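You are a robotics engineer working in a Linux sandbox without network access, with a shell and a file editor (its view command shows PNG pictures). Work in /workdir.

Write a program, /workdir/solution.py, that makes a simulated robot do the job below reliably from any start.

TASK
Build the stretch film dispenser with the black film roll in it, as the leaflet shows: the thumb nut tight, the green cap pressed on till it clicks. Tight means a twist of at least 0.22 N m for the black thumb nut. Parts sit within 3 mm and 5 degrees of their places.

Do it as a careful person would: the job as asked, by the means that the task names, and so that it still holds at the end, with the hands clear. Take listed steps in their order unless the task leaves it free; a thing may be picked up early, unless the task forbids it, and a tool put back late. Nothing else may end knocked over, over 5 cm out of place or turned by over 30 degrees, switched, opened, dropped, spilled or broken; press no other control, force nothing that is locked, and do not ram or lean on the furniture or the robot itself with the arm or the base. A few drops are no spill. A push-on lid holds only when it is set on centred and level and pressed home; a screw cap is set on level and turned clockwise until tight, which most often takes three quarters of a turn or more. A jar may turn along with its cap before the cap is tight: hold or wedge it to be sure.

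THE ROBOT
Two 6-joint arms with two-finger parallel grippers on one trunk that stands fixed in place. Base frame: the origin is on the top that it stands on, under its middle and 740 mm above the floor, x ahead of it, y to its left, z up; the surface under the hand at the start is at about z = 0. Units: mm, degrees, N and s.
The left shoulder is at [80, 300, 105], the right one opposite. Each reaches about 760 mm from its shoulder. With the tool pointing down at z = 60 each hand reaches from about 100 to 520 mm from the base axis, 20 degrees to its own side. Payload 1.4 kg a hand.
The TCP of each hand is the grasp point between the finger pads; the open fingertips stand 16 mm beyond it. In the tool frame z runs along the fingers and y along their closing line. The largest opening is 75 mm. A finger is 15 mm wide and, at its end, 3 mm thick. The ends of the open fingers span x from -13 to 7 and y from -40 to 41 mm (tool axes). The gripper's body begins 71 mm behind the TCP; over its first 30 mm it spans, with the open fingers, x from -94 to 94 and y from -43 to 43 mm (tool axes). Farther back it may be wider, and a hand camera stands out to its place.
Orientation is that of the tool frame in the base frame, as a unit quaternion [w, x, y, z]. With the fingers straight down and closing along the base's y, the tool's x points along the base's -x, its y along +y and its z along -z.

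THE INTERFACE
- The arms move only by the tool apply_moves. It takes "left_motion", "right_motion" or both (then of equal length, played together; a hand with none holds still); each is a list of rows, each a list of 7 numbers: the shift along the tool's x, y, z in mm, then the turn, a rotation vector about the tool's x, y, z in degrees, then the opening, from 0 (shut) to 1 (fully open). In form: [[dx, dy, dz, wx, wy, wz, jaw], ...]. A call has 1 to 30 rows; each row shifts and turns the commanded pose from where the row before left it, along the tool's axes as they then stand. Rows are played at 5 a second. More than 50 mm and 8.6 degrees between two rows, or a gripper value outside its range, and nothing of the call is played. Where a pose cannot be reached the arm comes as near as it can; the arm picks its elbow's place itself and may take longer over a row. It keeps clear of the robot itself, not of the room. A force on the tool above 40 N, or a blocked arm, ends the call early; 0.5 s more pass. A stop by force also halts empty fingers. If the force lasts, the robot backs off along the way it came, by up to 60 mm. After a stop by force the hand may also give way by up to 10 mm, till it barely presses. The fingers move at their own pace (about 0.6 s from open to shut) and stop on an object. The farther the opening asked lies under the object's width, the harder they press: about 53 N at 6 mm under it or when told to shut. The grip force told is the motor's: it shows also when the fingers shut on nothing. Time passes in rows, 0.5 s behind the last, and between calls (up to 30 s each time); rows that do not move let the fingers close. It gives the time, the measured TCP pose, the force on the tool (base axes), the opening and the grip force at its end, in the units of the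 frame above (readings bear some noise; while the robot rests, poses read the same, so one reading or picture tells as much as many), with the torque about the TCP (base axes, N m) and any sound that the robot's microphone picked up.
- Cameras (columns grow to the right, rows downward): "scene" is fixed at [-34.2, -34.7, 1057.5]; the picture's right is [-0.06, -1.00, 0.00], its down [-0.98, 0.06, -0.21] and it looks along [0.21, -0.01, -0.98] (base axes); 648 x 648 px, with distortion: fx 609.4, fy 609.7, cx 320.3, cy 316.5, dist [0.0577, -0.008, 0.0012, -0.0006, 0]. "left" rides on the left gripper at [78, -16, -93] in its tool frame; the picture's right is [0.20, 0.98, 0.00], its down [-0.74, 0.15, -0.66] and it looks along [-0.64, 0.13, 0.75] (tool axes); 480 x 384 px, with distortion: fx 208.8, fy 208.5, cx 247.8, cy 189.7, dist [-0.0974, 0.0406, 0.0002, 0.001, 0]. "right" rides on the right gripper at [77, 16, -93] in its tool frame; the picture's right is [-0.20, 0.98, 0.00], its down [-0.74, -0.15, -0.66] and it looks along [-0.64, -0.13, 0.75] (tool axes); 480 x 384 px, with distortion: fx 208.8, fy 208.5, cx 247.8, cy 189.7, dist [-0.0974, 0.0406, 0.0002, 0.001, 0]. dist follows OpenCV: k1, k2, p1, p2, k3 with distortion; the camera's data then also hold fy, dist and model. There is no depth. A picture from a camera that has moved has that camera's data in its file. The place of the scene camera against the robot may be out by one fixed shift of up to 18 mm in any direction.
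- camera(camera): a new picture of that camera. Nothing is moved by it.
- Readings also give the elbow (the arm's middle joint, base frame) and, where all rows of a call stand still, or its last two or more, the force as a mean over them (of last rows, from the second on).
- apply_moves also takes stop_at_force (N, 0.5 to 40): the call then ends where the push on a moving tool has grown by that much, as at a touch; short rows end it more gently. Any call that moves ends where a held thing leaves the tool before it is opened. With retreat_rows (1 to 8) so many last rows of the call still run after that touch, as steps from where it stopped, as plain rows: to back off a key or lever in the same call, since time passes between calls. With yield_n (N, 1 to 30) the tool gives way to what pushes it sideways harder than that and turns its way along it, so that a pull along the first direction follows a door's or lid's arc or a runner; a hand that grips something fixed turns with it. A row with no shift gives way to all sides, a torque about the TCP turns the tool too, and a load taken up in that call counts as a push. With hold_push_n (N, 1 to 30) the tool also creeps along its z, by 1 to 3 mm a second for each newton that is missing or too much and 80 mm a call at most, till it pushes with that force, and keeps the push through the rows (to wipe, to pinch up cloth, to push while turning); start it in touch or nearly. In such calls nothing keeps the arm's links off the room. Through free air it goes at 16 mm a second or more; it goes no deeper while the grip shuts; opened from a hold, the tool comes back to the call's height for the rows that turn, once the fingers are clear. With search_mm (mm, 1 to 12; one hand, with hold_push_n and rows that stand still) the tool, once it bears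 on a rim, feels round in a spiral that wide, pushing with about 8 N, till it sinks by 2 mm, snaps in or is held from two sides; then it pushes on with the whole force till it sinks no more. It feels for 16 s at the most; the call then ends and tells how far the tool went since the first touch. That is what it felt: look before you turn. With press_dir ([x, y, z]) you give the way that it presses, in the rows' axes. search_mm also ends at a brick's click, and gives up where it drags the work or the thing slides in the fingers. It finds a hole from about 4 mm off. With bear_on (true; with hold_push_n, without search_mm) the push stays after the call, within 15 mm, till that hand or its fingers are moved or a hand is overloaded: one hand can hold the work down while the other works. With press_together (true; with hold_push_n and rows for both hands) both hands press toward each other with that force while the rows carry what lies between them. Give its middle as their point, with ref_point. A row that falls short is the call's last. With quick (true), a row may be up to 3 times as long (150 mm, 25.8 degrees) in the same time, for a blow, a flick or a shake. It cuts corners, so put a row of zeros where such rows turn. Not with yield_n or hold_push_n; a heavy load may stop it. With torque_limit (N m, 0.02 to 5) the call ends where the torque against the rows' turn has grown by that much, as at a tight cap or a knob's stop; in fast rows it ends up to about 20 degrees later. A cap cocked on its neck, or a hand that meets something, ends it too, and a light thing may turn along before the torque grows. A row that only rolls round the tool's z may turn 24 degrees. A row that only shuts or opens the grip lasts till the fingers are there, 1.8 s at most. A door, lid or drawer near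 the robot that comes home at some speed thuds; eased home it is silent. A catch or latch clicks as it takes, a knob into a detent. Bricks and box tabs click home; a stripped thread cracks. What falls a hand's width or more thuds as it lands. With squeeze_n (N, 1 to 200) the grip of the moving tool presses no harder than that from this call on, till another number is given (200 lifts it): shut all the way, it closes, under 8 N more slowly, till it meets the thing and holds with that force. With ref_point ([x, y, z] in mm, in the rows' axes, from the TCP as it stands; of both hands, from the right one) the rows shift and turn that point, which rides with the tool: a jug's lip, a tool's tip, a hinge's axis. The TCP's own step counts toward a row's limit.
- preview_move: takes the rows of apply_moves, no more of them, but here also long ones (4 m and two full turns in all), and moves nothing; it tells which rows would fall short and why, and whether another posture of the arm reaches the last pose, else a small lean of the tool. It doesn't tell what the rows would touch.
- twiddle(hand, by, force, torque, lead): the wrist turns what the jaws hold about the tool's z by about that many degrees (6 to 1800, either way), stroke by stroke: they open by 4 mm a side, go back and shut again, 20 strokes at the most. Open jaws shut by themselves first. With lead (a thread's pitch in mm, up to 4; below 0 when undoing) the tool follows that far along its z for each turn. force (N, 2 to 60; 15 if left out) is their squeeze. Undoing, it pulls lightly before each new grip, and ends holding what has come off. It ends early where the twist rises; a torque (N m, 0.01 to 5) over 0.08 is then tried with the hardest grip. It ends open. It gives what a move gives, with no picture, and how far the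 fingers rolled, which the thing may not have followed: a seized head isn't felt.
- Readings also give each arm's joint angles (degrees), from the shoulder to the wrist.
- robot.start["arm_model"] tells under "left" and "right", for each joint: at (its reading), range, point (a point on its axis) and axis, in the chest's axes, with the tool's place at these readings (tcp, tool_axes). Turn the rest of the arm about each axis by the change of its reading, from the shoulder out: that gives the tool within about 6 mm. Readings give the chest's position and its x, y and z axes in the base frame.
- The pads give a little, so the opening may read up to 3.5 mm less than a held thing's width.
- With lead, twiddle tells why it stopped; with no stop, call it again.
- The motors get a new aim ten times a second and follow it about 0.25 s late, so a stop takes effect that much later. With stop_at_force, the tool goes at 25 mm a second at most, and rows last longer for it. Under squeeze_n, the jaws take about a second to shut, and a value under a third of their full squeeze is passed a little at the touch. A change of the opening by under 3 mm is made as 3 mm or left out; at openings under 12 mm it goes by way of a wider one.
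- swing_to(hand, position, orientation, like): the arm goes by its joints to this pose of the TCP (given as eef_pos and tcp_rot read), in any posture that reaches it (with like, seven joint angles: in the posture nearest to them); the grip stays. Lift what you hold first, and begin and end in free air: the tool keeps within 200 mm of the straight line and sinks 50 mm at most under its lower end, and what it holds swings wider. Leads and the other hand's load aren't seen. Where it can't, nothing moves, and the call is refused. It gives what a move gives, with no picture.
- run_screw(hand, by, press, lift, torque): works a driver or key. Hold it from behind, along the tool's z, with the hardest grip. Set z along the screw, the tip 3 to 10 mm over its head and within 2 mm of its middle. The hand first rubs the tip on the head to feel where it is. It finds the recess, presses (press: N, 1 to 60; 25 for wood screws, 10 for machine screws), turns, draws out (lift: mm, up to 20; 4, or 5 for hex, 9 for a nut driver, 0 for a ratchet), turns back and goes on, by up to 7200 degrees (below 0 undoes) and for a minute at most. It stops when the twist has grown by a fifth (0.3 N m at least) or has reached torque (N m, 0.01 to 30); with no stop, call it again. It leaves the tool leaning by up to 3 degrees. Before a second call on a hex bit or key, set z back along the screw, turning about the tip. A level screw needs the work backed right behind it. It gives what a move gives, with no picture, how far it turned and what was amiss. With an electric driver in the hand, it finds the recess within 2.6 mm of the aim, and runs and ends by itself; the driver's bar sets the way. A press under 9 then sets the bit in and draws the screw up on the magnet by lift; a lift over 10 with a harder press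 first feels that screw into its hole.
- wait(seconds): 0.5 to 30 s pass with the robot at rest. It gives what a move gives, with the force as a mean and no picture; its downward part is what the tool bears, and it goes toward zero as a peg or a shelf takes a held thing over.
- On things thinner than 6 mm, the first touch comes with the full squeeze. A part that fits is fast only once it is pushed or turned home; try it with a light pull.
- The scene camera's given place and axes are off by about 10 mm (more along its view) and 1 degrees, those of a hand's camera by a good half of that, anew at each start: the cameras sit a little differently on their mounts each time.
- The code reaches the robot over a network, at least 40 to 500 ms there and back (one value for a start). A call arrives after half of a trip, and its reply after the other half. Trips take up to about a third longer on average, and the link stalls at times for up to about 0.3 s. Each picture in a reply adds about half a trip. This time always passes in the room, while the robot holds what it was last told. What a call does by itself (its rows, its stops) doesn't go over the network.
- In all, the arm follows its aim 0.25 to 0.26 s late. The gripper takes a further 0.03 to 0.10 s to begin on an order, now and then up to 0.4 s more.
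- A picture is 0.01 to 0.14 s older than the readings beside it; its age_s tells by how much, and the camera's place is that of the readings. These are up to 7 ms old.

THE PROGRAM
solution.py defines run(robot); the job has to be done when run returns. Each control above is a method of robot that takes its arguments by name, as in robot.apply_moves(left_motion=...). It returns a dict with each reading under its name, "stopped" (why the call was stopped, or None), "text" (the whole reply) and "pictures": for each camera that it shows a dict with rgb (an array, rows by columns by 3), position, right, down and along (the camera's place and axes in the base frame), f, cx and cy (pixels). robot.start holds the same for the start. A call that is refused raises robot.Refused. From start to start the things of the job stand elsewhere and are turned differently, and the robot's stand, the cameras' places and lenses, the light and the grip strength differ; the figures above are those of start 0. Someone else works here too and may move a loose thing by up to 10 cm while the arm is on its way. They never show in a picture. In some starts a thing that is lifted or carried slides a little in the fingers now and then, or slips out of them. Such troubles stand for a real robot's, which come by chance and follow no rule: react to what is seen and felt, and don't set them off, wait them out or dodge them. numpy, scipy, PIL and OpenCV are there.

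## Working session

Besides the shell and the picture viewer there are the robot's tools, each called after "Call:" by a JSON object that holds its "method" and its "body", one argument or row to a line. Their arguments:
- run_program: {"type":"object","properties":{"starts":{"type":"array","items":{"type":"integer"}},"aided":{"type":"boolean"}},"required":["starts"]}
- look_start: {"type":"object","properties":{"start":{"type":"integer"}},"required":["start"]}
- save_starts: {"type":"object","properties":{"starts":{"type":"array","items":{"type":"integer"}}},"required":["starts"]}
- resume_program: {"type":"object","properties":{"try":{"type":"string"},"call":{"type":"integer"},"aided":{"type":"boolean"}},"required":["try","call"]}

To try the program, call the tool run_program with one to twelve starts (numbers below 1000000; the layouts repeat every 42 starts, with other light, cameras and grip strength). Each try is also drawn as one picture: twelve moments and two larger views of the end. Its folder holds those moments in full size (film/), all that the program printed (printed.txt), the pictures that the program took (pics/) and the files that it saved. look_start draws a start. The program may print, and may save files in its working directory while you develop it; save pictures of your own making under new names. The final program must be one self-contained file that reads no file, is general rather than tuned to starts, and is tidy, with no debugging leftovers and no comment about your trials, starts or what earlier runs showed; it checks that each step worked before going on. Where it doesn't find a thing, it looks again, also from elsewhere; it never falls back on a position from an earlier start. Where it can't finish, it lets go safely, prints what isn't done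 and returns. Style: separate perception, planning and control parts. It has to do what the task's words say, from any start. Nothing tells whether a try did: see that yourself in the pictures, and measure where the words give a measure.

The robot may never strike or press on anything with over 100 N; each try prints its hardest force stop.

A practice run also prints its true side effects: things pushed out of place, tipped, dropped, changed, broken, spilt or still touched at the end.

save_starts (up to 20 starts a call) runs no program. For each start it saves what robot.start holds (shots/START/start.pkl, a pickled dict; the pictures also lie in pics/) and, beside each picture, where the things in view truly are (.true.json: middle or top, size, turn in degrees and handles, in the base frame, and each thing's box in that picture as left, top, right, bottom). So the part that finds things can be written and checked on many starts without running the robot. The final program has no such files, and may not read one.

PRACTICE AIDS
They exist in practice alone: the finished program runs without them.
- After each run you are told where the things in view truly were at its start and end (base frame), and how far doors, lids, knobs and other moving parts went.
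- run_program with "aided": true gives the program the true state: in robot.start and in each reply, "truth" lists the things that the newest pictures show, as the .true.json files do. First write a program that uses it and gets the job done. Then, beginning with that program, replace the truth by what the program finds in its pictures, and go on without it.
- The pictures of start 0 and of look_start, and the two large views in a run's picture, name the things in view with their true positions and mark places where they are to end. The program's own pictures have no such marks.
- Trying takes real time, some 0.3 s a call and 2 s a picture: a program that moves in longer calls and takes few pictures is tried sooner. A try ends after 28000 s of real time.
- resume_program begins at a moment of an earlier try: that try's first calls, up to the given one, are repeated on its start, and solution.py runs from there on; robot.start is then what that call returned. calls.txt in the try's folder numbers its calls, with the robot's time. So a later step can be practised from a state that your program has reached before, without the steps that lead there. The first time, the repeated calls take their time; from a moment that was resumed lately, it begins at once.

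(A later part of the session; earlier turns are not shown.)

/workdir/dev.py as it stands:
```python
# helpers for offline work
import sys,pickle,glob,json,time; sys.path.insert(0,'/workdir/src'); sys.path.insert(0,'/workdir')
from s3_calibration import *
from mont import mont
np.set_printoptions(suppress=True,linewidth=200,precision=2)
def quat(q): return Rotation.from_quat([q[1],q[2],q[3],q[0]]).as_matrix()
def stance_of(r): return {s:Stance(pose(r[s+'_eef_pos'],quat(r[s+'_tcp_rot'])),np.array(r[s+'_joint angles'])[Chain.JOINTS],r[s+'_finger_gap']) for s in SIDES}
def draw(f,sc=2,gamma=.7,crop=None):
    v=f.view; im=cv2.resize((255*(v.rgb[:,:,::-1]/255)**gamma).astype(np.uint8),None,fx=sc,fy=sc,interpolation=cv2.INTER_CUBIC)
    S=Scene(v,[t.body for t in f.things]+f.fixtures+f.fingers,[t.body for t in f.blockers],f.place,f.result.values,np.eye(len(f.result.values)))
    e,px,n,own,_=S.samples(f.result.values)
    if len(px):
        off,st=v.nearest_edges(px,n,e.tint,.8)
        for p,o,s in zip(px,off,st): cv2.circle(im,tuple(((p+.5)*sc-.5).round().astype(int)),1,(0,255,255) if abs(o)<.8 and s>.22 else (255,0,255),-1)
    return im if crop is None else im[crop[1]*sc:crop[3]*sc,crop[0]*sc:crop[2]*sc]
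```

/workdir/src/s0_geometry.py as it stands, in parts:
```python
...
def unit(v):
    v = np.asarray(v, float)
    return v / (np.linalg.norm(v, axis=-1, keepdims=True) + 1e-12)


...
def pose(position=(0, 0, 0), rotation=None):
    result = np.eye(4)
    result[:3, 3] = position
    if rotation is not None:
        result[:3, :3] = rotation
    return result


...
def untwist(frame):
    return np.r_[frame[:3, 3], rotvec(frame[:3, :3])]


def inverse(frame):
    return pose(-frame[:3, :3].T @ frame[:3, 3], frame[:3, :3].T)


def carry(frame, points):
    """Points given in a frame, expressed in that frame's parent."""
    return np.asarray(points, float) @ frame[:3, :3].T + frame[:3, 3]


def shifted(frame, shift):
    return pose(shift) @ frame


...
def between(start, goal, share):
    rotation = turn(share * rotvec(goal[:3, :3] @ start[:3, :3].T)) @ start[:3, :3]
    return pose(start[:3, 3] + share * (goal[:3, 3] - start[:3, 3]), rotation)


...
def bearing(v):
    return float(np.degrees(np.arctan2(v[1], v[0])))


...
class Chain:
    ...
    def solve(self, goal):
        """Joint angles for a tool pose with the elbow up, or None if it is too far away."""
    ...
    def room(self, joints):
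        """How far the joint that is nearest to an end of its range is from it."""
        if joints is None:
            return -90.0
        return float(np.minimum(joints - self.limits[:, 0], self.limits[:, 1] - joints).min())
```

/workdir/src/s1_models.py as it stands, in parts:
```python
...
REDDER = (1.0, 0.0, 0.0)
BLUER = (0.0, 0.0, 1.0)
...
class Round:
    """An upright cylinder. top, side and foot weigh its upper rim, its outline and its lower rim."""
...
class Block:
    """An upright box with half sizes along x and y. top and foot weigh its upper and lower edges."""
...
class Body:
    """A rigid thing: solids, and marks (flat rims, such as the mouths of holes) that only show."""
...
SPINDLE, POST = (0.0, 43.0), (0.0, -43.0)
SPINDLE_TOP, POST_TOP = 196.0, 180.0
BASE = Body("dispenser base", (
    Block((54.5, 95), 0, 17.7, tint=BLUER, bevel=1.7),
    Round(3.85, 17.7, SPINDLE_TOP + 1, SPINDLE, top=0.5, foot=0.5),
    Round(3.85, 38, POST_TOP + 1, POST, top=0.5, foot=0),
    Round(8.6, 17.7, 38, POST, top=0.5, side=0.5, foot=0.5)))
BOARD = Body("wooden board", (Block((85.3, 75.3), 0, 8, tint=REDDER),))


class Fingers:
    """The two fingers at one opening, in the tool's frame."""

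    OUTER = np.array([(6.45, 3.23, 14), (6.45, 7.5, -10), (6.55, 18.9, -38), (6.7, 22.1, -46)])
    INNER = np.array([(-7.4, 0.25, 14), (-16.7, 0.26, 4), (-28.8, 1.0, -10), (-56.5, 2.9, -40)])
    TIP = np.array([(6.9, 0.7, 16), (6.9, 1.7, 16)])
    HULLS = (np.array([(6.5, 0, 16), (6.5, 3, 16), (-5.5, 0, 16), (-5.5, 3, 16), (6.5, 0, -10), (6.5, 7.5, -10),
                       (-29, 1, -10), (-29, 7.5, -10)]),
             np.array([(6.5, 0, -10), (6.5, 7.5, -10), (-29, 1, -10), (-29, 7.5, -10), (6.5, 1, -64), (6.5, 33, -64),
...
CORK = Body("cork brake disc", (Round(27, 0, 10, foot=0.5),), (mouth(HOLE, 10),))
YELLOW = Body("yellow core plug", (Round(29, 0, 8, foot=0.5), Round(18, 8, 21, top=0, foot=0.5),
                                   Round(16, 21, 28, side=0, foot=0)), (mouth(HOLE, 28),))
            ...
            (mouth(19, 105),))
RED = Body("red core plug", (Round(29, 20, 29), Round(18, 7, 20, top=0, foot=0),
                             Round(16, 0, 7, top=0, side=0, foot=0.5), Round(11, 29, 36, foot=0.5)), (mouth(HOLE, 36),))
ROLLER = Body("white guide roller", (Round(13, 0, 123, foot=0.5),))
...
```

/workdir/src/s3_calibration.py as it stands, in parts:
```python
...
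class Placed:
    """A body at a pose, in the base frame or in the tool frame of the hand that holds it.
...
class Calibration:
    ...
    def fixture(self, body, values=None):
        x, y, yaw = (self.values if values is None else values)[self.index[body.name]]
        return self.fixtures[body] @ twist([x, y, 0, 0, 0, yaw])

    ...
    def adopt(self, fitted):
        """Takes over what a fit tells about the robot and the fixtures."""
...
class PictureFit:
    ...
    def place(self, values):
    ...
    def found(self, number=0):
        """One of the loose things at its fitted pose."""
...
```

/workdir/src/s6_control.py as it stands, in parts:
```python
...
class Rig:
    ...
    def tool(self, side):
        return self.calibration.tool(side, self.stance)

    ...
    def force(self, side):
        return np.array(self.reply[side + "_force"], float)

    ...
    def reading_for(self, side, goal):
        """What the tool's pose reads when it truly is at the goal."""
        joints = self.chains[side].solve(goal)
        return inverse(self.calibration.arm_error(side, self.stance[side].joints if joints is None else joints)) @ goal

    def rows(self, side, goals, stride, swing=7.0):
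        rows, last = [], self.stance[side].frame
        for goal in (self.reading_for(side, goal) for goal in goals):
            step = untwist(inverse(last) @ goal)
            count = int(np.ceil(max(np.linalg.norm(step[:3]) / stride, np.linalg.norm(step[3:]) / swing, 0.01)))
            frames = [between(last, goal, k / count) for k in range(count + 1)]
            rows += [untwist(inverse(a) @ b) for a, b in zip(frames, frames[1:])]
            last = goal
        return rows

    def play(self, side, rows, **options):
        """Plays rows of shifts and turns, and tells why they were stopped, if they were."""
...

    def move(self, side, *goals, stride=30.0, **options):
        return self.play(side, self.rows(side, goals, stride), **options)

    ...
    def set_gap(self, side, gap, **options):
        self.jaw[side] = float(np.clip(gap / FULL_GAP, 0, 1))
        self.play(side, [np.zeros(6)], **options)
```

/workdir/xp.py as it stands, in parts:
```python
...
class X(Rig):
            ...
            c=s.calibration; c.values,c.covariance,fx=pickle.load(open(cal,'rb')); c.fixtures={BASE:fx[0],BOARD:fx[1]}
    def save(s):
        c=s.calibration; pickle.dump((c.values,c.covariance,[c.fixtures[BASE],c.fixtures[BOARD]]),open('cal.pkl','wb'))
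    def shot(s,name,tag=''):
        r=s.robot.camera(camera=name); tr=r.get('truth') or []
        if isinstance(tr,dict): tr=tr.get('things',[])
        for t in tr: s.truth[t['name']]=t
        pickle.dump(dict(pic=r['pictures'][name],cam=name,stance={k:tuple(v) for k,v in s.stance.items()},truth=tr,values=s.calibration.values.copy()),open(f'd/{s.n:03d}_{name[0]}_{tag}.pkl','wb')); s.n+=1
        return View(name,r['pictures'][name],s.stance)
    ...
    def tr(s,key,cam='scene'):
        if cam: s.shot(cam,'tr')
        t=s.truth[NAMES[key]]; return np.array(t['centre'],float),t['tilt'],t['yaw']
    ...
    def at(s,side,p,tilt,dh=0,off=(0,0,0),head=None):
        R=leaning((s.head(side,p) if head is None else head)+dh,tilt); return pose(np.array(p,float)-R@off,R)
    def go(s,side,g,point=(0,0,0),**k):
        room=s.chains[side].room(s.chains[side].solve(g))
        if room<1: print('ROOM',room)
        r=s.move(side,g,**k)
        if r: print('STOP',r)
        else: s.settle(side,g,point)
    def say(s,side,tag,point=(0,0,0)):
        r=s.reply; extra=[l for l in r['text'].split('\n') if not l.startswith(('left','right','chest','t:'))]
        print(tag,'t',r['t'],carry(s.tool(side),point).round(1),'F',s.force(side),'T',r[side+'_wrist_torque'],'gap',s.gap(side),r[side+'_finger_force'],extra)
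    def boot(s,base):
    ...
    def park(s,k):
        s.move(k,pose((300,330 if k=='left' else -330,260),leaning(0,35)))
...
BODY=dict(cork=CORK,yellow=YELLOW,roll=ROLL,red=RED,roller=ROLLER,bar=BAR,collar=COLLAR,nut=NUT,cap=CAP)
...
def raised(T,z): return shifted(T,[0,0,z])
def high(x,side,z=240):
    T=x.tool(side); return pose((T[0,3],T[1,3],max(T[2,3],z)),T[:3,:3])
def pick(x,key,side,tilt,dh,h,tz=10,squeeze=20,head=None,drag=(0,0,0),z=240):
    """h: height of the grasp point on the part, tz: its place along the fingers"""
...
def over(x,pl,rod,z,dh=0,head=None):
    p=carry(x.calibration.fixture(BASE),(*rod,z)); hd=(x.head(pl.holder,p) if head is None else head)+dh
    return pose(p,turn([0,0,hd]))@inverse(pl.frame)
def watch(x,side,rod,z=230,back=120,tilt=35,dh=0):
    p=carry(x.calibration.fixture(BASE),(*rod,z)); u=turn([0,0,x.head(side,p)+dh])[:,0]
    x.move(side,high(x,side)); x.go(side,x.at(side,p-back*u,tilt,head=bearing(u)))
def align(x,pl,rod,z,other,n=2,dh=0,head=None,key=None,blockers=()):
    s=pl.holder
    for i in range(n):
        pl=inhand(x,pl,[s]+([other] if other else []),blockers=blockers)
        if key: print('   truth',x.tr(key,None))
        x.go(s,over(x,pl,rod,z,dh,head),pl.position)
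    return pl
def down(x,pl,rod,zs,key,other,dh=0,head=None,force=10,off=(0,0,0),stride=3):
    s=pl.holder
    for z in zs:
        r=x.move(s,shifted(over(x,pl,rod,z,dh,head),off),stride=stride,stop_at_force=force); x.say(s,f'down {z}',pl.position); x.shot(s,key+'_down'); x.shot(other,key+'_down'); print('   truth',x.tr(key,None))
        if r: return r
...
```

View /workdir/v/m.png

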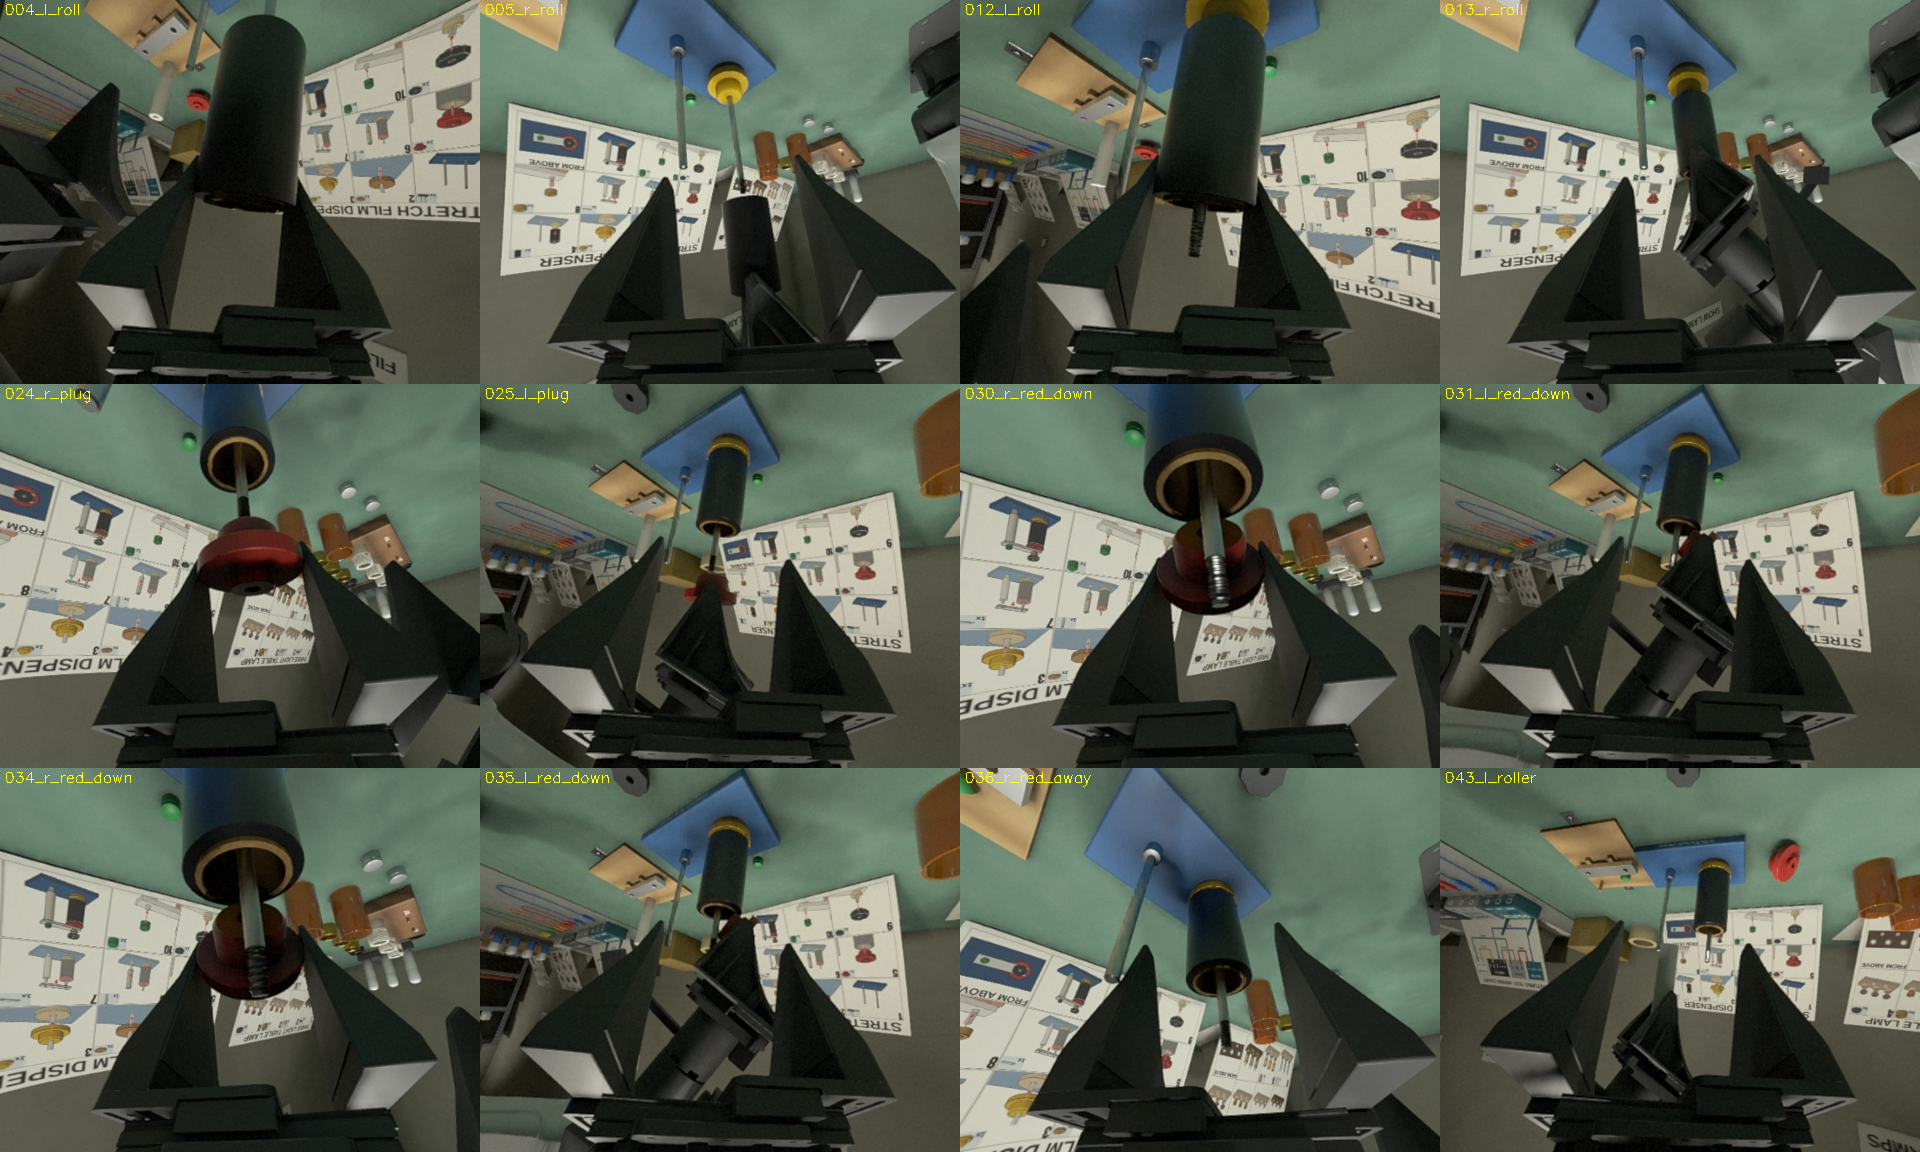

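```bash
cd /workdir; cat > solution.py <<'E'
import sys; sys.path.insert(0,'/workdir')
from xp import *
def run(robot):
    x=X(robot,'/workdir/cal_a.pkl'); s='right'
    g=x.at(s,(388,-245,83),35,0,(0.5,0,6)); pre=g@pose((0,0,-45)); a=high(x,s,240); b=pose((*pre[:2,3],240),pre[:3,:3])
    for k in range(9):
        x.move(s,between(a,b,k/8)); print(x.tool(s)[:3,3],x.force(s),x.tr('roll')[0])
    for k in range(1,5):
        x.move(s,between(b,pre,k/4)); print(x.tool(s)[:3,3],x.force(s),x.tr('roll')[0])
E
```

```text
(no output)
```

Call:
{"method": "resume_program", "body": {
  "try": "013_start0",
  "call": 292,
  "aided": true
}}

```text
start 0: the program ran to its end; ended at 336 s after 26 calls; force stops 0; side effects: none; picture: runs/014_start0/film.png
truly, at the start (base frame, mm): cork brake disc middle [169.0, -22.0, 5.0], turned 90.0 degrees; yellow core plug middle [457.0, 14.0, 14.0], turned 161.0 degrees; black film roll middle [224.0, 171.0, 53.0], turned 63.0 degrees; red core plug middle [495.0, -272.0, 18.0], turned -116.0 degrees; white guide roller middle [388.0, -245.0, 69.0], turned -90.0 degrees; bridge bar middle [334.0, -193.0, 23.0], turned -91.0 degrees; brass collar middle [68.0, -56.0, 6.0], turned 101.0 degrees; black thumb nut middle [195.0, 4.0, 11.0], turned -48.0 degrees; green end cap middle [389.0, 57.0, 9.0], turned 179.0 degrees; amber shade middle [395.0, 290.0, 43.0], turned 90.0 degrees; amber shade middle [445.0, 370.0, 43.0], turned 90.0 degrees; amber shade middle [345.0, 370.0, 43.0], turned 90.0 degrees; silver knob middle [280.0, 300.0, 9.0], turned 90.0 degrees; silver knob middle [260.0, 370.0, 9.0], turned 90.0 degrees; brass sleeve middle [435.0, 485.0, 15.0], turned 90.0 degrees; brass sleeve middle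 [435.0, 570.0, 15.0], turned 90.0 degrees
truly, at the end (base frame, mm): yellow core plug middle [305.0, 57.0, 42.0], turned 152.0 degrees; black film roll middle [306.0, 57.0, 90.0], turned 16.0 degrees; red core plug middle [349.0, 133.0, 24.0], turned -155.0 degrees; white guide roller middle [388.0, -245.0, 69.0], turned -90.0 degrees; bridge bar middle [334.0, -193.0, 23.0], turned -91.0 degrees; brass collar middle [68.0, -56.0, 6.0], turned 101.0 degrees; black thumb nut middle [188.0, -2.0, 10.0], turned -52.0 degrees; green end cap middle [369.0, -172.0, 17.0], turned 122.0 degrees; dispenser base middle [305.0, 15.0, 98.0], turned -90.0 degrees; amber shade middle [395.0, 290.0, 43.0], turned 90.0 degrees; amber shade middle [345.0, 370.0, 43.0], turned 90.0 degrees; spares carton middle [670.0, -425.0, 55.0], turned 93.0 degrees; blue plug middle [367.0, -595.0, 7.0], turned -90.0 degrees; paper tape roll middle [710.0, -280.0, 24.0], turned 130.0 degrees; amber shade middle [445.0, 370.0, 43.0], turned 90.0 degrees; leaflet middle [635.0, 56.0, 133.0], turned -82.0 degrees
[262.66  -0.77 172.97] [1.8 1.9 2.6] [306.  57.  90.]
[259.86  -5.56 178.05] [-2.7 -4.5 -3.5] [306.  57.  90.]
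[277.81 -33.44 210.4 ] [4.2 5.8 5. ] [306.  57.  90.]
[302.12 -89.72 240.01] [-0.8 -1.6 -2.8] [306.  57.  90.]
[ 313.52 -122.13  240.86] [3.2 3.2 3.5] [306.  57.  90.]
[ 325.94 -151.72  240.55] [0.7 1.5 2.2] [306.  57.  90.]
[ 336.48 -185.8   239.21] [0.4 2.2 2.1] [306.  57.  90.]
[ 349.9  -217.87  239.8 ] [3.2 0.  3.7] [306.  57.  90.]
[ 359.08 -250.42  240.06] [4.  1.7 4.8] [306.  57.  90.]
[ 359.78 -250.12  210.59] [3.5 0.9 4.3] [306.  57.  90.]
[ 360.44 -250.48  183.12] [1.9 1.2 2.8] [306.  57.  90.]
[ 360.25 -249.21  154.42] [ 5.3 -0.7  3.2] [306.  57.  90.]
[ 358.36 -249.97  124.55] [1.5 1.5 1.6] [306.  57.  90.]
```

```bash
cd /workdir; python3 - <<'E'
p='src/s1_models.py'; s=open(p).read()
i=s.index('BASE = Body('); j=s.index('class Fingers')
s=s[:i]+'''BASE = Body("dispenser base", (
    Block((54.5, 95), 0, 16.7, tint=BLUER, bevel=1.7),
    Round(3.85, 18, SPINDLE_TOP, SPINDLE, top=0.5, foot=0.5),
    Round(3.85, 37, POST_TOP, POST, top=0.5, foot=0),
    Round(8.6, 18, 37, POST, top=0.5, side=0.5, foot=0.5)))
BOARD = Body("wooden board", (Block((85.3, 75.3), 0, 7.1, tint=REDDER),))


'''+s[j:]
s=s.replace("(Round(29, 0, 8, foot=0.5), Round(18, 8, 21,","(Round(29, 0, 9, foot=0.5), Round(18, 9, 21,").replace("(Round(29, 20, 29), Round(18, 7, 20,","(Round(29, 19, 28), Round(18, 7, 19,").replace("Round(11, 29, 36,","Round(11, 28, 36,")
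open(p,'w').write(s)
p='src/s6_control.py'; s=open(p).read()
s=s.replace('''    def rows(self, side, goals, stride, swing=7.0):
        rows, last = [], self.stance[side].frame
''','''    def rows(self, side, goals, stride, start=None, swing=7.0):
        rows, last = [], self.stance[side].frame if start is None else self.reading_for(side, start)
''').replace('''    def move(self, side, *goals, stride=30.0, **options):
        return self.play(side, self.rows(side, goals, stride), **options)''','''    def move(self, side, *goals, stride=30.0, start=None, **options):
        return self.play(side, self.rows(side, goals, stride, start), **options)''')
open(p,'w').write(s)
s=open('xp.py').read()
s=s.replace('''    def save(s):''','''    def play(s,side,rows,**k):
        r=super().play(side,rows,**k); extra=[l for l in s.reply['text'].split('\\n') if not l.startswith(('left_','right_','left joints','right joints','chest','t:'))]
        if extra: print('      >>',side,extra)
        return r
    def move(s,side,*g,**k):
        r=super().move(side,*g,**k); e=np.linalg.norm(s.tool(side)[:3,3]-g[-1][:3,3])
        if e>14 and 'start' not in k: print('SHORT',side,e,g[-1][:3,3],s.chains[side].room(s.chains[side].solve(g[-1]))); raise SystemExit
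        return r
    def save(s):''').replace(",r[side+'_finger_force'],extra)",",r[side+'_finger_force'])")
s=s.replace("def high(x,side,z=240):\n    T=x.tool(side); return pose((T[0,3],T[1,3],max(T[2,3],z)),T[:3,:3])","def high(x,side,z=240):\n    T=x.tool(side); return pose((T[0,3],T[1,3],max(T[2,3],z)),T[:3,:3])")
i=s.index('def down(')
s=s[:i]+'''def down(x,pl,rod,zs,key,other,dh=0,head=None,off=(0,0,0),stride=3,**k):
    s=pl.holder; aim=x.tool(s)
    for z in zs:
        g=shifted(over(x,pl,rod,z,dh,head),off); r=x.move(s,g,stride=stride,start=aim,**k); aim=g; x.say(s,f'down {z}',pl.position); x.shot(s,key+'_down'); x.shot(other,key+'_down'); print('   truth',x.tr(key,None))
        if r or carry(x.tool(s),pl.position)[2]>z+5: print('BLOCKED'); break
    if not r: x.move(s,x.tool(s),start=aim)
def leave(x,s,key,gap=75,back=40,z=225):
    x.set_gap(s,gap,squeeze_n=200); x.say(s,'open'); x.move(s,x.tool(s)@pose((0,0,-back)),stride=15); x.shot(s,key+'_away'); print(key,'ends',x.tr(key)); x.move(s,high(x,s,z)); x.save(); x.robot.wait(seconds=.5)
'''
s=s.replace("def watch(x,side,rod,z=230,back=120,tilt=35,dh=0):","def watch(x,side,rod,z=235,back=175,tilt=42,dh=0):")
open('xp.py','w').write(s)
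E
cat > solution.py <<'E'
import sys; sys.path.insert(0,'/workdir')
from xp import *
def run(robot):
    x=X(robot,'/workdir/cal_a.pkl'); x.park('left'); x.park('right')
    s,o='right','left'; pl=pick(x,'red',s,33,35,24,tz=10,squeeze=200)
    x.move(s,high(x,s,255)); x.go(s,over(x,pl,SPINDLE,206)); watch(x,o,SPINDLE)
    pl=align(x,pl,SPINDLE,202,o,key='red'); u=unit(x.tool(s)[:3,2]*[1,1,0])
    x.go(s,shifted(over(x,pl,SPINDLE,199),3.5*u),pl.position); print(x.tr('red',o))
    x.play(s,[np.zeros(6)]*5,hold_push_n=6,search_mm=5,press_dir=list(-x.tool(s)[2,:3])); x.say(s,'search',pl.position); print(x.tr('red',o))
    down(x,pl,SPINDLE,(150,135,121),'red',o); leave(x,s,'red')
    pl=pick(x,'roller',s,35,0,75,tz=6,squeeze=200)
    x.move(s,high(x,s,290)); x.go(s,over(x,pl,POST,192)); watch(x,o,POST,z=250,back=200,dh=25)
    pl=align(x,pl,POST,187,o,key='roller')
    down(x,pl,POST,(170,100,35),'roller',o,stride=5); leave(x,s,'roller',gap=45)
E
```

```text
(no output)
```

Call:
{"method": "resume_program", "body": {
  "try": "013_start0",
  "call": 233,
  "aided": true
}}

```text
start 0: the program ran to its end; ended at 365 s after 105 calls; force stops 0; side effects: none; picture: runs/015_start0/film.png
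truly, at the start (base frame, mm): cork brake disc middle [169.0, -22.0, 5.0], turned 90.0 degrees; yellow core plug middle [457.0, 14.0, 14.0], turned 161.0 degrees; black film roll middle [224.0, 171.0, 53.0], turned 63.0 degrees; red core plug middle [495.0, -272.0, 18.0], turned -116.0 degrees; white guide roller middle [388.0, -245.0, 69.0], turned -90.0 degrees; bridge bar middle [334.0, -193.0, 23.0], turned -91.0 degrees; brass collar middle [68.0, -56.0, 6.0], turned 101.0 degrees; black thumb nut middle [195.0, 4.0, 11.0], turned -48.0 degrees; green end cap middle [389.0, 57.0, 9.0], turned 179.0 degrees; amber shade middle [395.0, 290.0, 43.0], turned 90.0 degrees; amber shade middle [445.0, 370.0, 43.0], turned 90.0 degrees; amber shade middle [345.0, 370.0, 43.0], turned 90.0 degrees; silver knob middle [280.0, 300.0, 9.0], turned 90.0 degrees; silver knob middle [260.0, 370.0, 9.0], turned 90.0 degrees; brass sleeve middle [435.0, 485.0, 15.0], turned 90.0 degrees; brass sleeve middle [435.0, 570.0, 15.0], turned 90.0 degrees
truly, at the end (base frame, mm): cork brake disc middle [305.0, 58.0, 23.0], turned 97.0 degrees; yellow core plug middle [306.0, 57.0, 42.0], turned 152.0 degrees; black film roll middle [306.0, 57.0, 90.0], turned 15.0 degrees; red core plug middle [346.0, 179.0, 18.0], turned -92.0 degrees; white guide roller middle [306.0, -27.0, 99.0], turned -52.0 degrees; bridge bar middle [334.0, -193.0, 23.0], turned -91.0 degrees; brass collar middle [68.0, -56.0, 6.0], turned 101.0 degrees; black thumb nut middle [188.0, -2.0, 10.0], turned -52.0 degrees; green end cap middle [389.0, 57.0, 9.0], turned 179.0 degrees; dispenser base middle [305.0, 15.0, 98.0], turned -90.0 degrees; silver knob middle [280.0, 300.0, 9.0], turned 90.0 degrees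; leaflet middle [635.0, 56.0, 133.0], turned -82.0 degrees; amber shade middle [395.0, 292.0, 43.0], turned 89.0 degrees; silver knob middle [260.0, 370.0, 9.0], turned 90.0 degrees; amber shade middle [345.0, 370.0, 43.0], turned 90.0 degrees
7 -0.07  0.65 -0.34  0.07  0.  ] sup [0.77 0.5  0.  ] in base [  0.21  43.82 202.11] axis [-0.1  0.7]
   left moved [ 1.85 -0.   -0.61 -0.07  0.84 -0.  ] sup [0.57 0.61 0.88] in base [  1.3   45.05 202.27] axis [0.3 1.4]
   truth (array([307.,  60., 217.]), 1, -100.0)
   right moved [ 0.01  0.17  0.2  -0.38  0.07  0.  ] sup [0.83 0.48 0.  ] in base [ -1.    44.45 201.01] axis [-0.1  0.1]
   left moved [ 1.15 -0.02 -0.99  0.11  1.17 -0.  ] sup [0.59 0.63 0.88] in base [  0.5   44.63 200.85] axis [0.6 0.9]
   truth (array([305.,  61., 216.]), 1, -99.0)
(array([309.,  63., 214.]), 0, -99.0)
      >> right ['the right tool went since the first touch: [3.3, 4.6, -0.3]']
search t 303.5 [316.6  73.3 199. ] F [1.1 2.5 9. ] T [0.04, 0.04, -0.03] gap 56.6 52.7
(array([313.,  69., 215.]), 4, -99.0)
down 150 t 307.7 [314.8  72.  195.6] F [-0.9 -1.2 16.8] T [-0.21, 0.21, 0.06] gap 56.6 53.1
   truth (array([314.,  69., 215.]), 3, -99.0)
BLOCKED
      >> right ['heard: thud']
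open t 310.3 [295.2  39.9 187.5] F [-3.  -3.1 -1.3] T [0.08, 0.0, -0.05] gap 74.6 0.0
red ends (array([346., 179.,  18.]), 0, -92.0)
roller seen [ 1.7 -1.7 -0.6] sup 0.88
roller seen [ 0.6 -2.6 -0.1] sup 0.92
at t 327.5 [ 390.3 -245.9   82.5] F [-1.5  0.   0.8] T [-0.03, -0.01, -0.05] gap 49.6 0.0
shut t 330.4 [ 390.6 -245.6   82.1] F [-1.7  0.9  0. ] T [-0.01, 0.03, -0.01] gap 24.8 53.0
   right moved [-2.39  0.02  0.08  0.23  0.45  0.  ] sup [0.99 0.52 0.  ] in base [ -1.33 -45.8  191.75] axis [0.6 0.6]
   left moved [ 1.89  0.01 -4.34  0.02 -2.4  -0.  ] sup [0.41 0.66 0.96] in base [ -0.35 -44.12 187.23] axis [-1.  -1.2]
   truth (array([304., -30., 251.]), 1, -52.0)
   right moved [-0.17 -0.1   0.35  0.16  0.5  -0.  ] sup [1.   0.51 0.  ] in base [ -0.71 -42.78 187.56] axis [0.5 0.1]
   left moved [ 0.61  0.   -1.95  0.01 -1.07 -0.  ] sup [0.56 0.67 0.96] in base [ -0.21 -42.44 185.39] axis [-0.2 -0.6]
   truth (array([304., -27., 246.]), 0, -52.0)
down 170 t 350.4 [308.  -27.4 170. ] F [0.5 0.9 1.7] T [-0.01, 0.05, 0.0] gap 24.8 52.4
   truth (array([305., -28., 229.]), 0, -52.0)
down 100 t 354.5 [308.1 -26.3 100.4] F [2.6 2.1 1.9] T [-0.03, 0.04, -0.01] gap 24.8 52.7
   truth (array([305., -27., 159.]), 0, -52.0)
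down 35 t 358.2 [307.9 -24.6  40.8] F [ 0.4 -0.1  3. ] T [-0.15, 0.16, -0.02] gap 24.8 52.8
   truth (array([305., -27.,  99.]), 0, -52.0)
BLOCKED
open t 360.6 [307.  -24.6 121.6] F [-1.  -0.4 -0.8] T [-0.03, 0.04, 0.01] gap 44.7 0.1
roller ends (array([306., -27.,  99.]), 0, -52.0)
```

```bash
cd /workdir; head -n 22 runs/015_start0/printed.txt; grep wait runs/015_start0/calls.txt
```

```text
red seen [-2.7 -1.7 -2.4] sup 0.80
red seen [-2.7 -0.7 -2.4] sup 0.84
at t 258.2 [ 493.6 -270.6   21.4] F [-2.1  0.  -0.5] T [0.02, 0.01, -0.03] gap 75.0 0.0
shut t 261.1 [ 495.7 -270.4   21.7] F [ 0.4 -0.1  1.2] T [0.02, 0.05, 0.05] gap 56.6 52.3
   right moved [ 0.07 -0.07  0.65 -0.34  0.07  0.  ] sup [0.77 0.5  0.  ] in base [  0.21  43.82 202.11] axis [-0.1  0.7]
   left moved [ 1.85 -0.   -0.61 -0.07  0.84 -0.  ] sup [0.57 0.61 0.88] in base [  1.3   45.05 202.27] axis [0.3 1.4]
   truth (array([307.,  60., 217.]), 1, -100.0)
   right moved [ 0.01  0.17  0.2  -0.38  0.07  0.  ] sup [0.83 0.48 0.  ] in base [ -1.    44.45 201.01] axis [-0.1  0.1]
   left moved [ 1.15 -0.02 -0.99  0.11  1.17 -0.  ] sup [0.59 0.63 0.88] in base [  0.5   44.63 200.85] axis [0.6 0.9]
   truth (array([305.,  61., 216.]), 1, -99.0)
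(array([309.,  63., 214.]), 0, -99.0)
      >> right ['the right tool went since the first touch: [3.3, 4.6, -0.3]']
search t 303.5 [316.6  73.3 199. ] F [1.1 2.5 9. ] T [0.04, 0.04, -0.03] gap 56.6 52.7
(array([313.,  69., 215.]), 4, -99.0)
down 150 t 307.7 [314.8  72.  195.6] F [-0.9 -1.2 16.8] T [-0.21, 0.21, 0.06] gap 56.6 53.1
   truth (array([314.,  69., 215.]), 3, -99.0)
BLOCKED
      >> right ['heard: thud']
open t 310.3 [295.2  39.9 187.5] F [-3.  -3.1 -1.3] T [0.08, 0.0, -0.05] gap 74.6 0.0
red ends (array([346., 179.,  18.]), 0, -92.0)
roller seen [ 1.7 -1.7 -0.6] sup 0.88
roller seen [ 0.6 -2.6 -0.1] sup 0.92
104 105.8 s wait
174 178.8 s wait
233 239.3 s wait
288 314.1 s wait
338 364.9 s wait
```

```bash
cd /workdir; cat >> xp.py <<'E'
SEAT=dict(cork=(SPINDLE,18),yellow=(SPINDLE,28),roll=(SPINDLE,37),red=(SPINDLE,123),roller=(POST,36),bar=((0,0),159),collar=(SPINDLE,169),nut=(SPINDLE,181),cap=(POST,169))
def stack(x,key):
    out=[]
    for k,(rod,z) in SEAT.items():
        if k==key: return out
        out.append(Placed(BODY[k],x.calibration.fixture(BASE)@pose((*rod,z))))
def fuse(x,pl,cams,key):
    """both cameras in turn; returns the part and its pose in the base's frame as the pictures show it"""
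    rels=[]
    for cam in cams:
        f=x.calibration.fit(x.shot(cam,key+'_h'),[pl],stack(x,key),search=True); x.calibration.adopt(f); q=f.found()
        fr=f.place(f.result.values); rel=inverse(fr[1])@fr[0]; rels.append(rel)
        print('  ',cam,'moved',untwist(inverse(pl.frame)@q.frame).round(1),'sup',f.result.support,'in base',rel[:3,3].round(2),'axis',np.degrees(rel[:2,2]).round(1),'yaw %.1f'%bearing(rel[:,0]))
        pl=replace(pl,frame=q.frame,doubt=tuple(np.where(np.array(pl.doubt)>0,np.sqrt(np.diag(q.covariance))+[.7,.1,.2,.1,.3,.1],0)))
    return replace(pl,doubt=(2,.3,2,.4,2,.3*(key=='bar')))
def fine(x,s,g,point,tol=.5):
    for i in range(7):
        e=carry(x.tool(s),point)-carry(g,point)
        if np.hypot(*e[:2])<tol and abs(e[2])<1.5: break
        x.move(s,g)
    print('   fine',i,e.round(1))
def insert(x,pl,rod,top,key,other,head=None,depth=10,dh=0):
    s=pl.holder
    for attempt in range(4):
        for i in range(2):
            pl=fuse(x,pl,[s,other],key); print('   truth',x.tr(key,None)); g=over(x,pl,rod,top+4,dh,head); fine(x,s,g,pl.position)
        aim=shifted(g,[0,0,-4-depth]); x.move(s,aim,start=g,stride=3); x.say(s,'try',pl.position); print('   truth',x.tr(key,other))
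        if carry(x.tool(s),pl.position)[2]<top-depth+4: return pl
        x.move(s,shifted(g,[0,0,2]),start=aim,stride=5)
    raise SystemExit
E
cat > solution.py <<'E'
import sys; sys.path.insert(0,'/workdir')
from xp import *
def run(robot):
    x=X(robot,'/workdir/cal_a.pkl'); x.park('left'); x.park('right')
    s,o='right','left'; pl=pick(x,'red',s,33,35,24,tz=10,squeeze=200)
    x.move(s,high(x,s,255)); x.go(s,over(x,pl,SPINDLE,206)); watch(x,o,SPINDLE)
    pl=insert(x,pl,SPINDLE,196,'red',o)
    down(x,pl,SPINDLE,(145,121),'red',o); leave(x,s,'red')
    pl=pick(x,'roller',s,35,0,75,tz=6,squeeze=200)
    x.move(s,high(x,s,290)); x.go(s,over(x,pl,POST,192)); watch(x,o,POST,z=250,back=200,dh=25)
    pl=insert(x,pl,POST,180,'roller',o)
    down(x,pl,POST,(100,38),'roller',o,stride=5); leave(x,s,'roller',gap=45)
    pl=pick(x,'bar',s,25,0,5,tz=12,squeeze=200)
    x.move(s,high(x,s,225)); x.go(s,over(x,pl,(0,0),206,head=0)); watch(x,o,(0,0),z=250,back=200,dh=25)
    pl=insert(x,pl,(0,0),196,'bar',o,head=0)
    pl=insert(x,pl,(0,0),180,'bar',o,head=0,depth=9)
    down(x,pl,(0,0),(158,),'bar',o,head=0); leave(x,s,'bar',gap=50)
E
```

```text
(no output)
```

Call:
{"method": "resume_program", "body": {
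  "try": "013_start0",
  "call": 233,
  "aided": true
}}

```text
start 0: the program ran to its end; ended at 369 s after 125 calls; force stops 0; side effects: none; picture: runs/016_start0/film.png
truly, at the start (base frame, mm): cork brake disc middle [169.0, -22.0, 5.0], turned 90.0 degrees; yellow core plug middle [457.0, 14.0, 14.0], turned 161.0 degrees; black film roll middle [224.0, 171.0, 53.0], turned 63.0 degrees; red core plug middle [495.0, -272.0, 18.0], turned -116.0 degrees; white guide roller middle [388.0, -245.0, 69.0], turned -90.0 degrees; bridge bar middle [334.0, -193.0, 23.0], turned -91.0 degrees; brass collar middle [68.0, -56.0, 6.0], turned 101.0 degrees; black thumb nut middle [195.0, 4.0, 11.0], turned -48.0 degrees; green end cap middle [389.0, 57.0, 9.0], turned 179.0 degrees; amber shade middle [395.0, 290.0, 43.0], turned 90.0 degrees; amber shade middle [445.0, 370.0, 43.0], turned 90.0 degrees; amber shade middle [345.0, 370.0, 43.0], turned 90.0 degrees; silver knob middle [280.0, 300.0, 9.0], turned 90.0 degrees; silver knob middle [260.0, 370.0, 9.0], turned 90.0 degrees; brass sleeve middle [435.0, 485.0, 15.0], turned 90.0 degrees; brass sleeve middle [435.0, 570.0, 15.0], turned 90.0 degrees
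truly, at the end (base frame, mm): cork brake disc middle [305.0, 58.0, 23.0], turned 97.0 degrees; yellow core plug middle [306.0, 57.0, 42.0], turned 152.0 degrees; black film roll middle [306.0, 57.0, 90.0], turned 16.0 degrees; red core plug middle [305.0, 58.0, 143.0], turned -99.0 degrees; white guide roller middle [306.0, -28.0, 99.0], turned -51.0 degrees; bridge bar middle [334.0, -193.0, 23.0], turned -91.0 degrees; brass collar middle [68.0, -56.0, 6.0], turned 101.0 degrees; black thumb nut middle [188.0, -2.0, 10.0], turned -52.0 degrees; green end cap middle [389.0, 57.0, 9.0], turned 179.0 degrees; dispenser base middle [305.0, 15.0, 98.0], turned -90.0 degrees; silver knob middle [280.0, 300.0, 9.0], turned 90.0 degrees; amber shade middle [395.0, 290.0, 43.0], turned 90.0 degrees; silver knob middle [260.0, 370.0, 9.0], turned 90.0 degrees; leaflet middle [635.0, 56.0, 133.0], turned -82.0 degrees; amber shade middle [345.0, 370.0, 43.0], turned 90.0 degrees; paper tape roll middle [710.0, -280.0, 24.0], turned 130.0 degrees
0. ] sup [0.86 0.92 0.  ] in base [ -0.72  42.59 198.57] axis [-0.4 -0.3] yaw 55.5
   left moved [ 0.7 -0.  -0.2 -0.   0.2  0. ] sup [0.58 0.8  0.91] in base [  0.03  42.87 198.81] axis [-0.4 -0.1] yaw 55.4
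   truth (array([305.,  58., 214.]), 0, -99.0)
   fine 0 [ 0.  -0.1 -1.2]
try t 294.2 [307.3  59.1 184.8] F [1.3 2.1 1.4] T [-0.06, 0.06, -0.03] gap 56.6 53.0
   truth (array([305.,  58., 200.]), 1, -99.0)
down 145 t 297.9 [306.8  59.5 146.2] F [0.9 2.  1.7] T [-0.09, -0.02, -0.02] gap 56.6 52.6
   truth (array([305.,  58., 161.]), 1, -99.0)
down 121 t 300.9 [306.8  60.2 127.6] F [1.3 0.8 3.3] T [-0.08, 0.02, 0.02] gap 56.6 53.0
   truth (array([306.,  58., 143.]), 0, -99.0)
BLOCKED
open t 303.2 [304.2  57.4 161.3] F [-0.8 -1.1 -0.4] T [-0.02, 0.03, 0.01] gap 74.6 0.0
red ends (array([305.,  58., 143.]), 0, -99.0)
roller seen [ 1.7 -2.9 -0.8] sup 0.84
roller seen [ 0.2 -2.8 -0.2] sup 0.94
at t 320.8 [ 389.8 -246.    82.5] F [0.1 0.1 1.1] T [0.01, 0.01, -0.03] gap 49.6 0.0
shut t 323.7 [ 390.2 -246.1   81.8] F [1.  0.3 1.6] T [-0.01, 0.13, -0.03] gap 24.8 52.3
   right moved [-1.9  0.2 -0.2  0.4  0.2 -0. ] sup [0.98 0.93 0.  ] in base [ -1.14 -44.75 191.6 ] axis [0.7 0.1] yaw 48.1
   left moved [ 1.1  0.   0.3  0.  -1.9 -0. ] sup [0.49 0.83 0.96] in base [ -0.7  -43.6  191.98] axis [-0.5 -1.4] yaw 48.1
   truth (array([305., -29., 251.]), 1, -52.0)
   fine 6 [-0.3 -0.7 -1.2]
   right moved [-1.2  0.1 -0.   0.1  1.7 -0. ] sup [0.96 0.88 0.  ] in base [ -1.36 -43.16 184.26] axis [1.2 1.2] yaw 47.9
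   left moved [ 0.2 -0.  -0.  -0.   0.6  0. ] sup [0.62 0.83 0.96] in base [ -1.2  -43.07 184.29] axis [1.6 1.6] yaw 47.8
   truth (array([305., -26., 244.]), 2, -52.0)
   fine 6 [-0.7  0.9  0.3]
try t 351.7 [307.5 -26.7 168.4] F [4.4 4.6 4.6] T [-0.08, 0.02, 0.04] gap 24.8 52.3
   truth (array([305., -27., 227.]), 0, -52.0)
down 100 t 355.4 [307.9 -25.9 100. ] F [1.2 1.  0.4] T [-0.02, 0.03, -0.02] gap 24.8 53.1
   truth (array([305., -28., 159.]), 0, -52.0)
down 38 t 359.1 [308.4 -25.4  40.5] F [-0.1  0.6  0.8] T [-0.05, 0.07, 0.01] gap 24.8 52.9
   truth (array([305., -28.,  99.]), 0, -51.0)
open t 361.5 [307.1 -25.6 120.6] F [0.1 0.1 0.3] T [0.0, 0.01, 0.0] gap 44.8 0.1
roller ends (array([306., -28.,  99.]), 0, -51.0)
      >> right ['right hand out of reach, approached as far as the arm can: row 7 (row 7: joint 4 at its end (1 is at the shoulder); short by 8.0 mm and 2.0 degrees)']
SHORT right 32.146204272686475 [ 336.55 -215.56  240.  ] -9.971056282772452
```

```bash
cd /workdir; cat runs/016_start0/printed.txt; grep wait runs/016_start0/calls.txt
```

```text
red seen [-2.7 -1.8 -2.4] sup 0.76
red seen [-2.8 -0.4 -2.8] sup 0.85
at t 259.5 [ 495.  -271.6   21.9] F [ 7.4  0.4 -0.1] T [0.0, -0.01, -0.08] gap 75.0 0.0
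shut t 262.4 [ 494.8 -271.1   21.6] F [0.9 1.  0.2] T [0.02, 0.04, 0.0] gap 56.6 53.5
   right moved [-1.5 -0.   1.2 -0.4  0.5  0. ] sup [0.83 0.96 0.  ] in base [ -1.65  42.16 205.44] axis [-0.1  0.7] yaw 55.3
   left moved [ 0.9 -0.  -0.3  0.1  0.3  0. ] sup [0.6  0.76 0.88] in base [ -1.14  42.79 205.65] axis [0.1 1. ] yaw 55.4
   truth (array([305.,  58., 221.]), 1, -99.0)
   fine 3 [-0.3 -0.3  0.1]
   right moved [-1.  -0.2  0.4 -0.1 -0.5 -0. ] sup [0.81 0.86 0.  ] in base [ -2.    42.75 199.82] axis [-0.  -0.4] yaw 55.5
   left moved [ 0.7 -0.  -0.3  0.  -0.1  0. ] sup [0.61 0.82 0.91] in base [ -0.52  42.56 199.98] axis [-0.1 -0.4] yaw 55.4
   truth (array([304.,  59., 215.]), 0, -99.0)
   fine 2 [0.  0.3 1.3]
try t 284.9 [306.7  59.  192.5] F [1.8 2.9 2.5] T [-0.05, 0.03, -0.01] gap 56.6 52.5
   truth (array([305.,  58., 208.]), 1, -99.0)
   right moved [-1.  -0.1  0.4 -0.1  0.1  0. ] sup [0.81 0.93 0.  ] in base [ -0.84  42.81 204.05] axis [-0.2 -0.1] yaw 55.5
   left moved [ 0.9 -0.  -0.1  0.1  0.4  0. ] sup [0.55 0.79 0.91] in base [  0.44  42.86 204.13] axis [0.1 0.2] yaw 55.5
   truth (array([305.,  59., 219.]), 1, -99.0)
   fine 4 [ 0.1  0.1 -0.7]
   right moved [-0.9 -0.1 -0.1 -0.1 -0.3  0. ] sup [0.86 0.92 0.  ] in base [ -0.72  42.59 198.57] axis [-0.4 -0.3] yaw 55.5
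   left moved [ 0.7 -0.  -0.2 -0.   0.2  0. ] sup [0.58 0.8  0.91] in base [  0.03  42.87 198.81] axis [-0.4 -0.1] yaw 55.4
   truth (array([305.,  58., 214.]), 0, -99.0)
   fine 0 [ 0.  -0.1 -1.2]
try t 294.2 [307.3  59.1 184.8] F [1.3 2.1 1.4] T [-0.06, 0.06, -0.03] gap 56.6 53.0
   truth (array([305.,  58., 200.]), 1, -99.0)
down 145 t 297.9 [306.8  59.5 146.2] F [0.9 2.  1.7] T [-0.09, -0.02, -0.02] gap 56.6 52.6
   truth (array([305.,  58., 161.]), 1, -99.0)
down 121 t 300.9 [306.8  60.2 127.6] F [1.3 0.8 3.3] T [-0.08, 0.02, 0.02] gap 56.6 53.0
   truth (array([306.,  58., 143.]), 0, -99.0)
BLOCKED
open t 303.2 [304.2  57.4 161.3] F [-0.8 -1.1 -0.4] T [-0.02, 0.03, 0.01] gap 74.6 0.0
red ends (array([305.,  58., 143.]), 0, -99.0)
roller seen [ 1.7 -2.9 -0.8] sup 0.84
roller seen [ 0.2 -2.8 -0.2] sup 0.94
at t 320.8 [ 389.8 -246.    82.5] F [0.1 0.1 1.1] T [0.01, 0.01, -0.03] gap 49.6 0.0
shut t 323.7 [ 390.2 -246.1   81.8] F [1.  0.3 1.6] T [-0.01, 0.13, -0.03] gap 24.8 52.3
   right moved [-1.9  0.2 -0.2  0.4  0.2 -0. ] sup [0.98 0.93 0.  ] in base [ -1.14 -44.75 191.6 ] axis [0.7 0.1] yaw 48.1
   left moved [ 1.1  0.   0.3  0.  -1.9 -0. ] sup [0.49 0.83 0.96] in base [ -0.7  -43.6  191.98] axis [-0.5 -1.4] yaw 48.1
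   truth (array([305., -29., 251.]), 1, -52.0)
   fine 6 [-0.3 -0.7 -1.2]
   right moved [-1.2  0.1 -0.   0.1  1.7 -0. ] sup [0.96 0.88 0.  ] in base [ -1.36 -43.16 184.26] axis [1.2 1.2] yaw 47.9
   left moved [ 0.2 -0.  -0.  -0.   0.6  0. ] sup [0.62 0.83 0.96] in base [ -1.2  -43.07 184.29] axis [1.6 1.6] yaw 47.8
   truth (array([305., -26., 244.]), 2, -52.0)
   fine 6 [-0.7  0.9  0.3]
try t 351.7 [307.5 -26.7 168.4] F [4.4 4.6 4.6] T [-0.08, 0.02, 0.04] gap 24.8 52.3
   truth (array([305., -27., 227.]), 0, -52.0)
down 100 t 355.4 [307.9 -25.9 100. ] F [1.2 1.  0.4] T [-0.02, 0.03, -0.02] gap 24.8 53.1
   truth (array([305., -28., 159.]), 0, -52.0)
down 38 t 359.1 [308.4 -25.4  40.5] F [-0.1  0.6  0.8] T [-0.05, 0.07, 0.01] gap 24.8 52.9
   truth (array([305., -28.,  99.]), 0, -51.0)
open t 361.5 [307.1 -25.6 120.6] F [0.1 0.1 0.3] T [0.0, 0.01, 0.0] gap 44.8 0.1
roller ends (array([306., -28.,  99.]), 0, -51.0)
      >> right ['right hand out of reach, approached as far as the arm can: row 7 (row 7: joint 4 at its end (1 is at the shoulder); short by 8.0 mm and 2.0 degrees)']
SHORT right 32.146204272686475 [ 336.55 -215.56  240.  ] -9.971056282772452
104 105.8 s wait
174 178.8 s wait
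233 239.3 s wait
297 307.2 s wait
355 365.9 s wait
```

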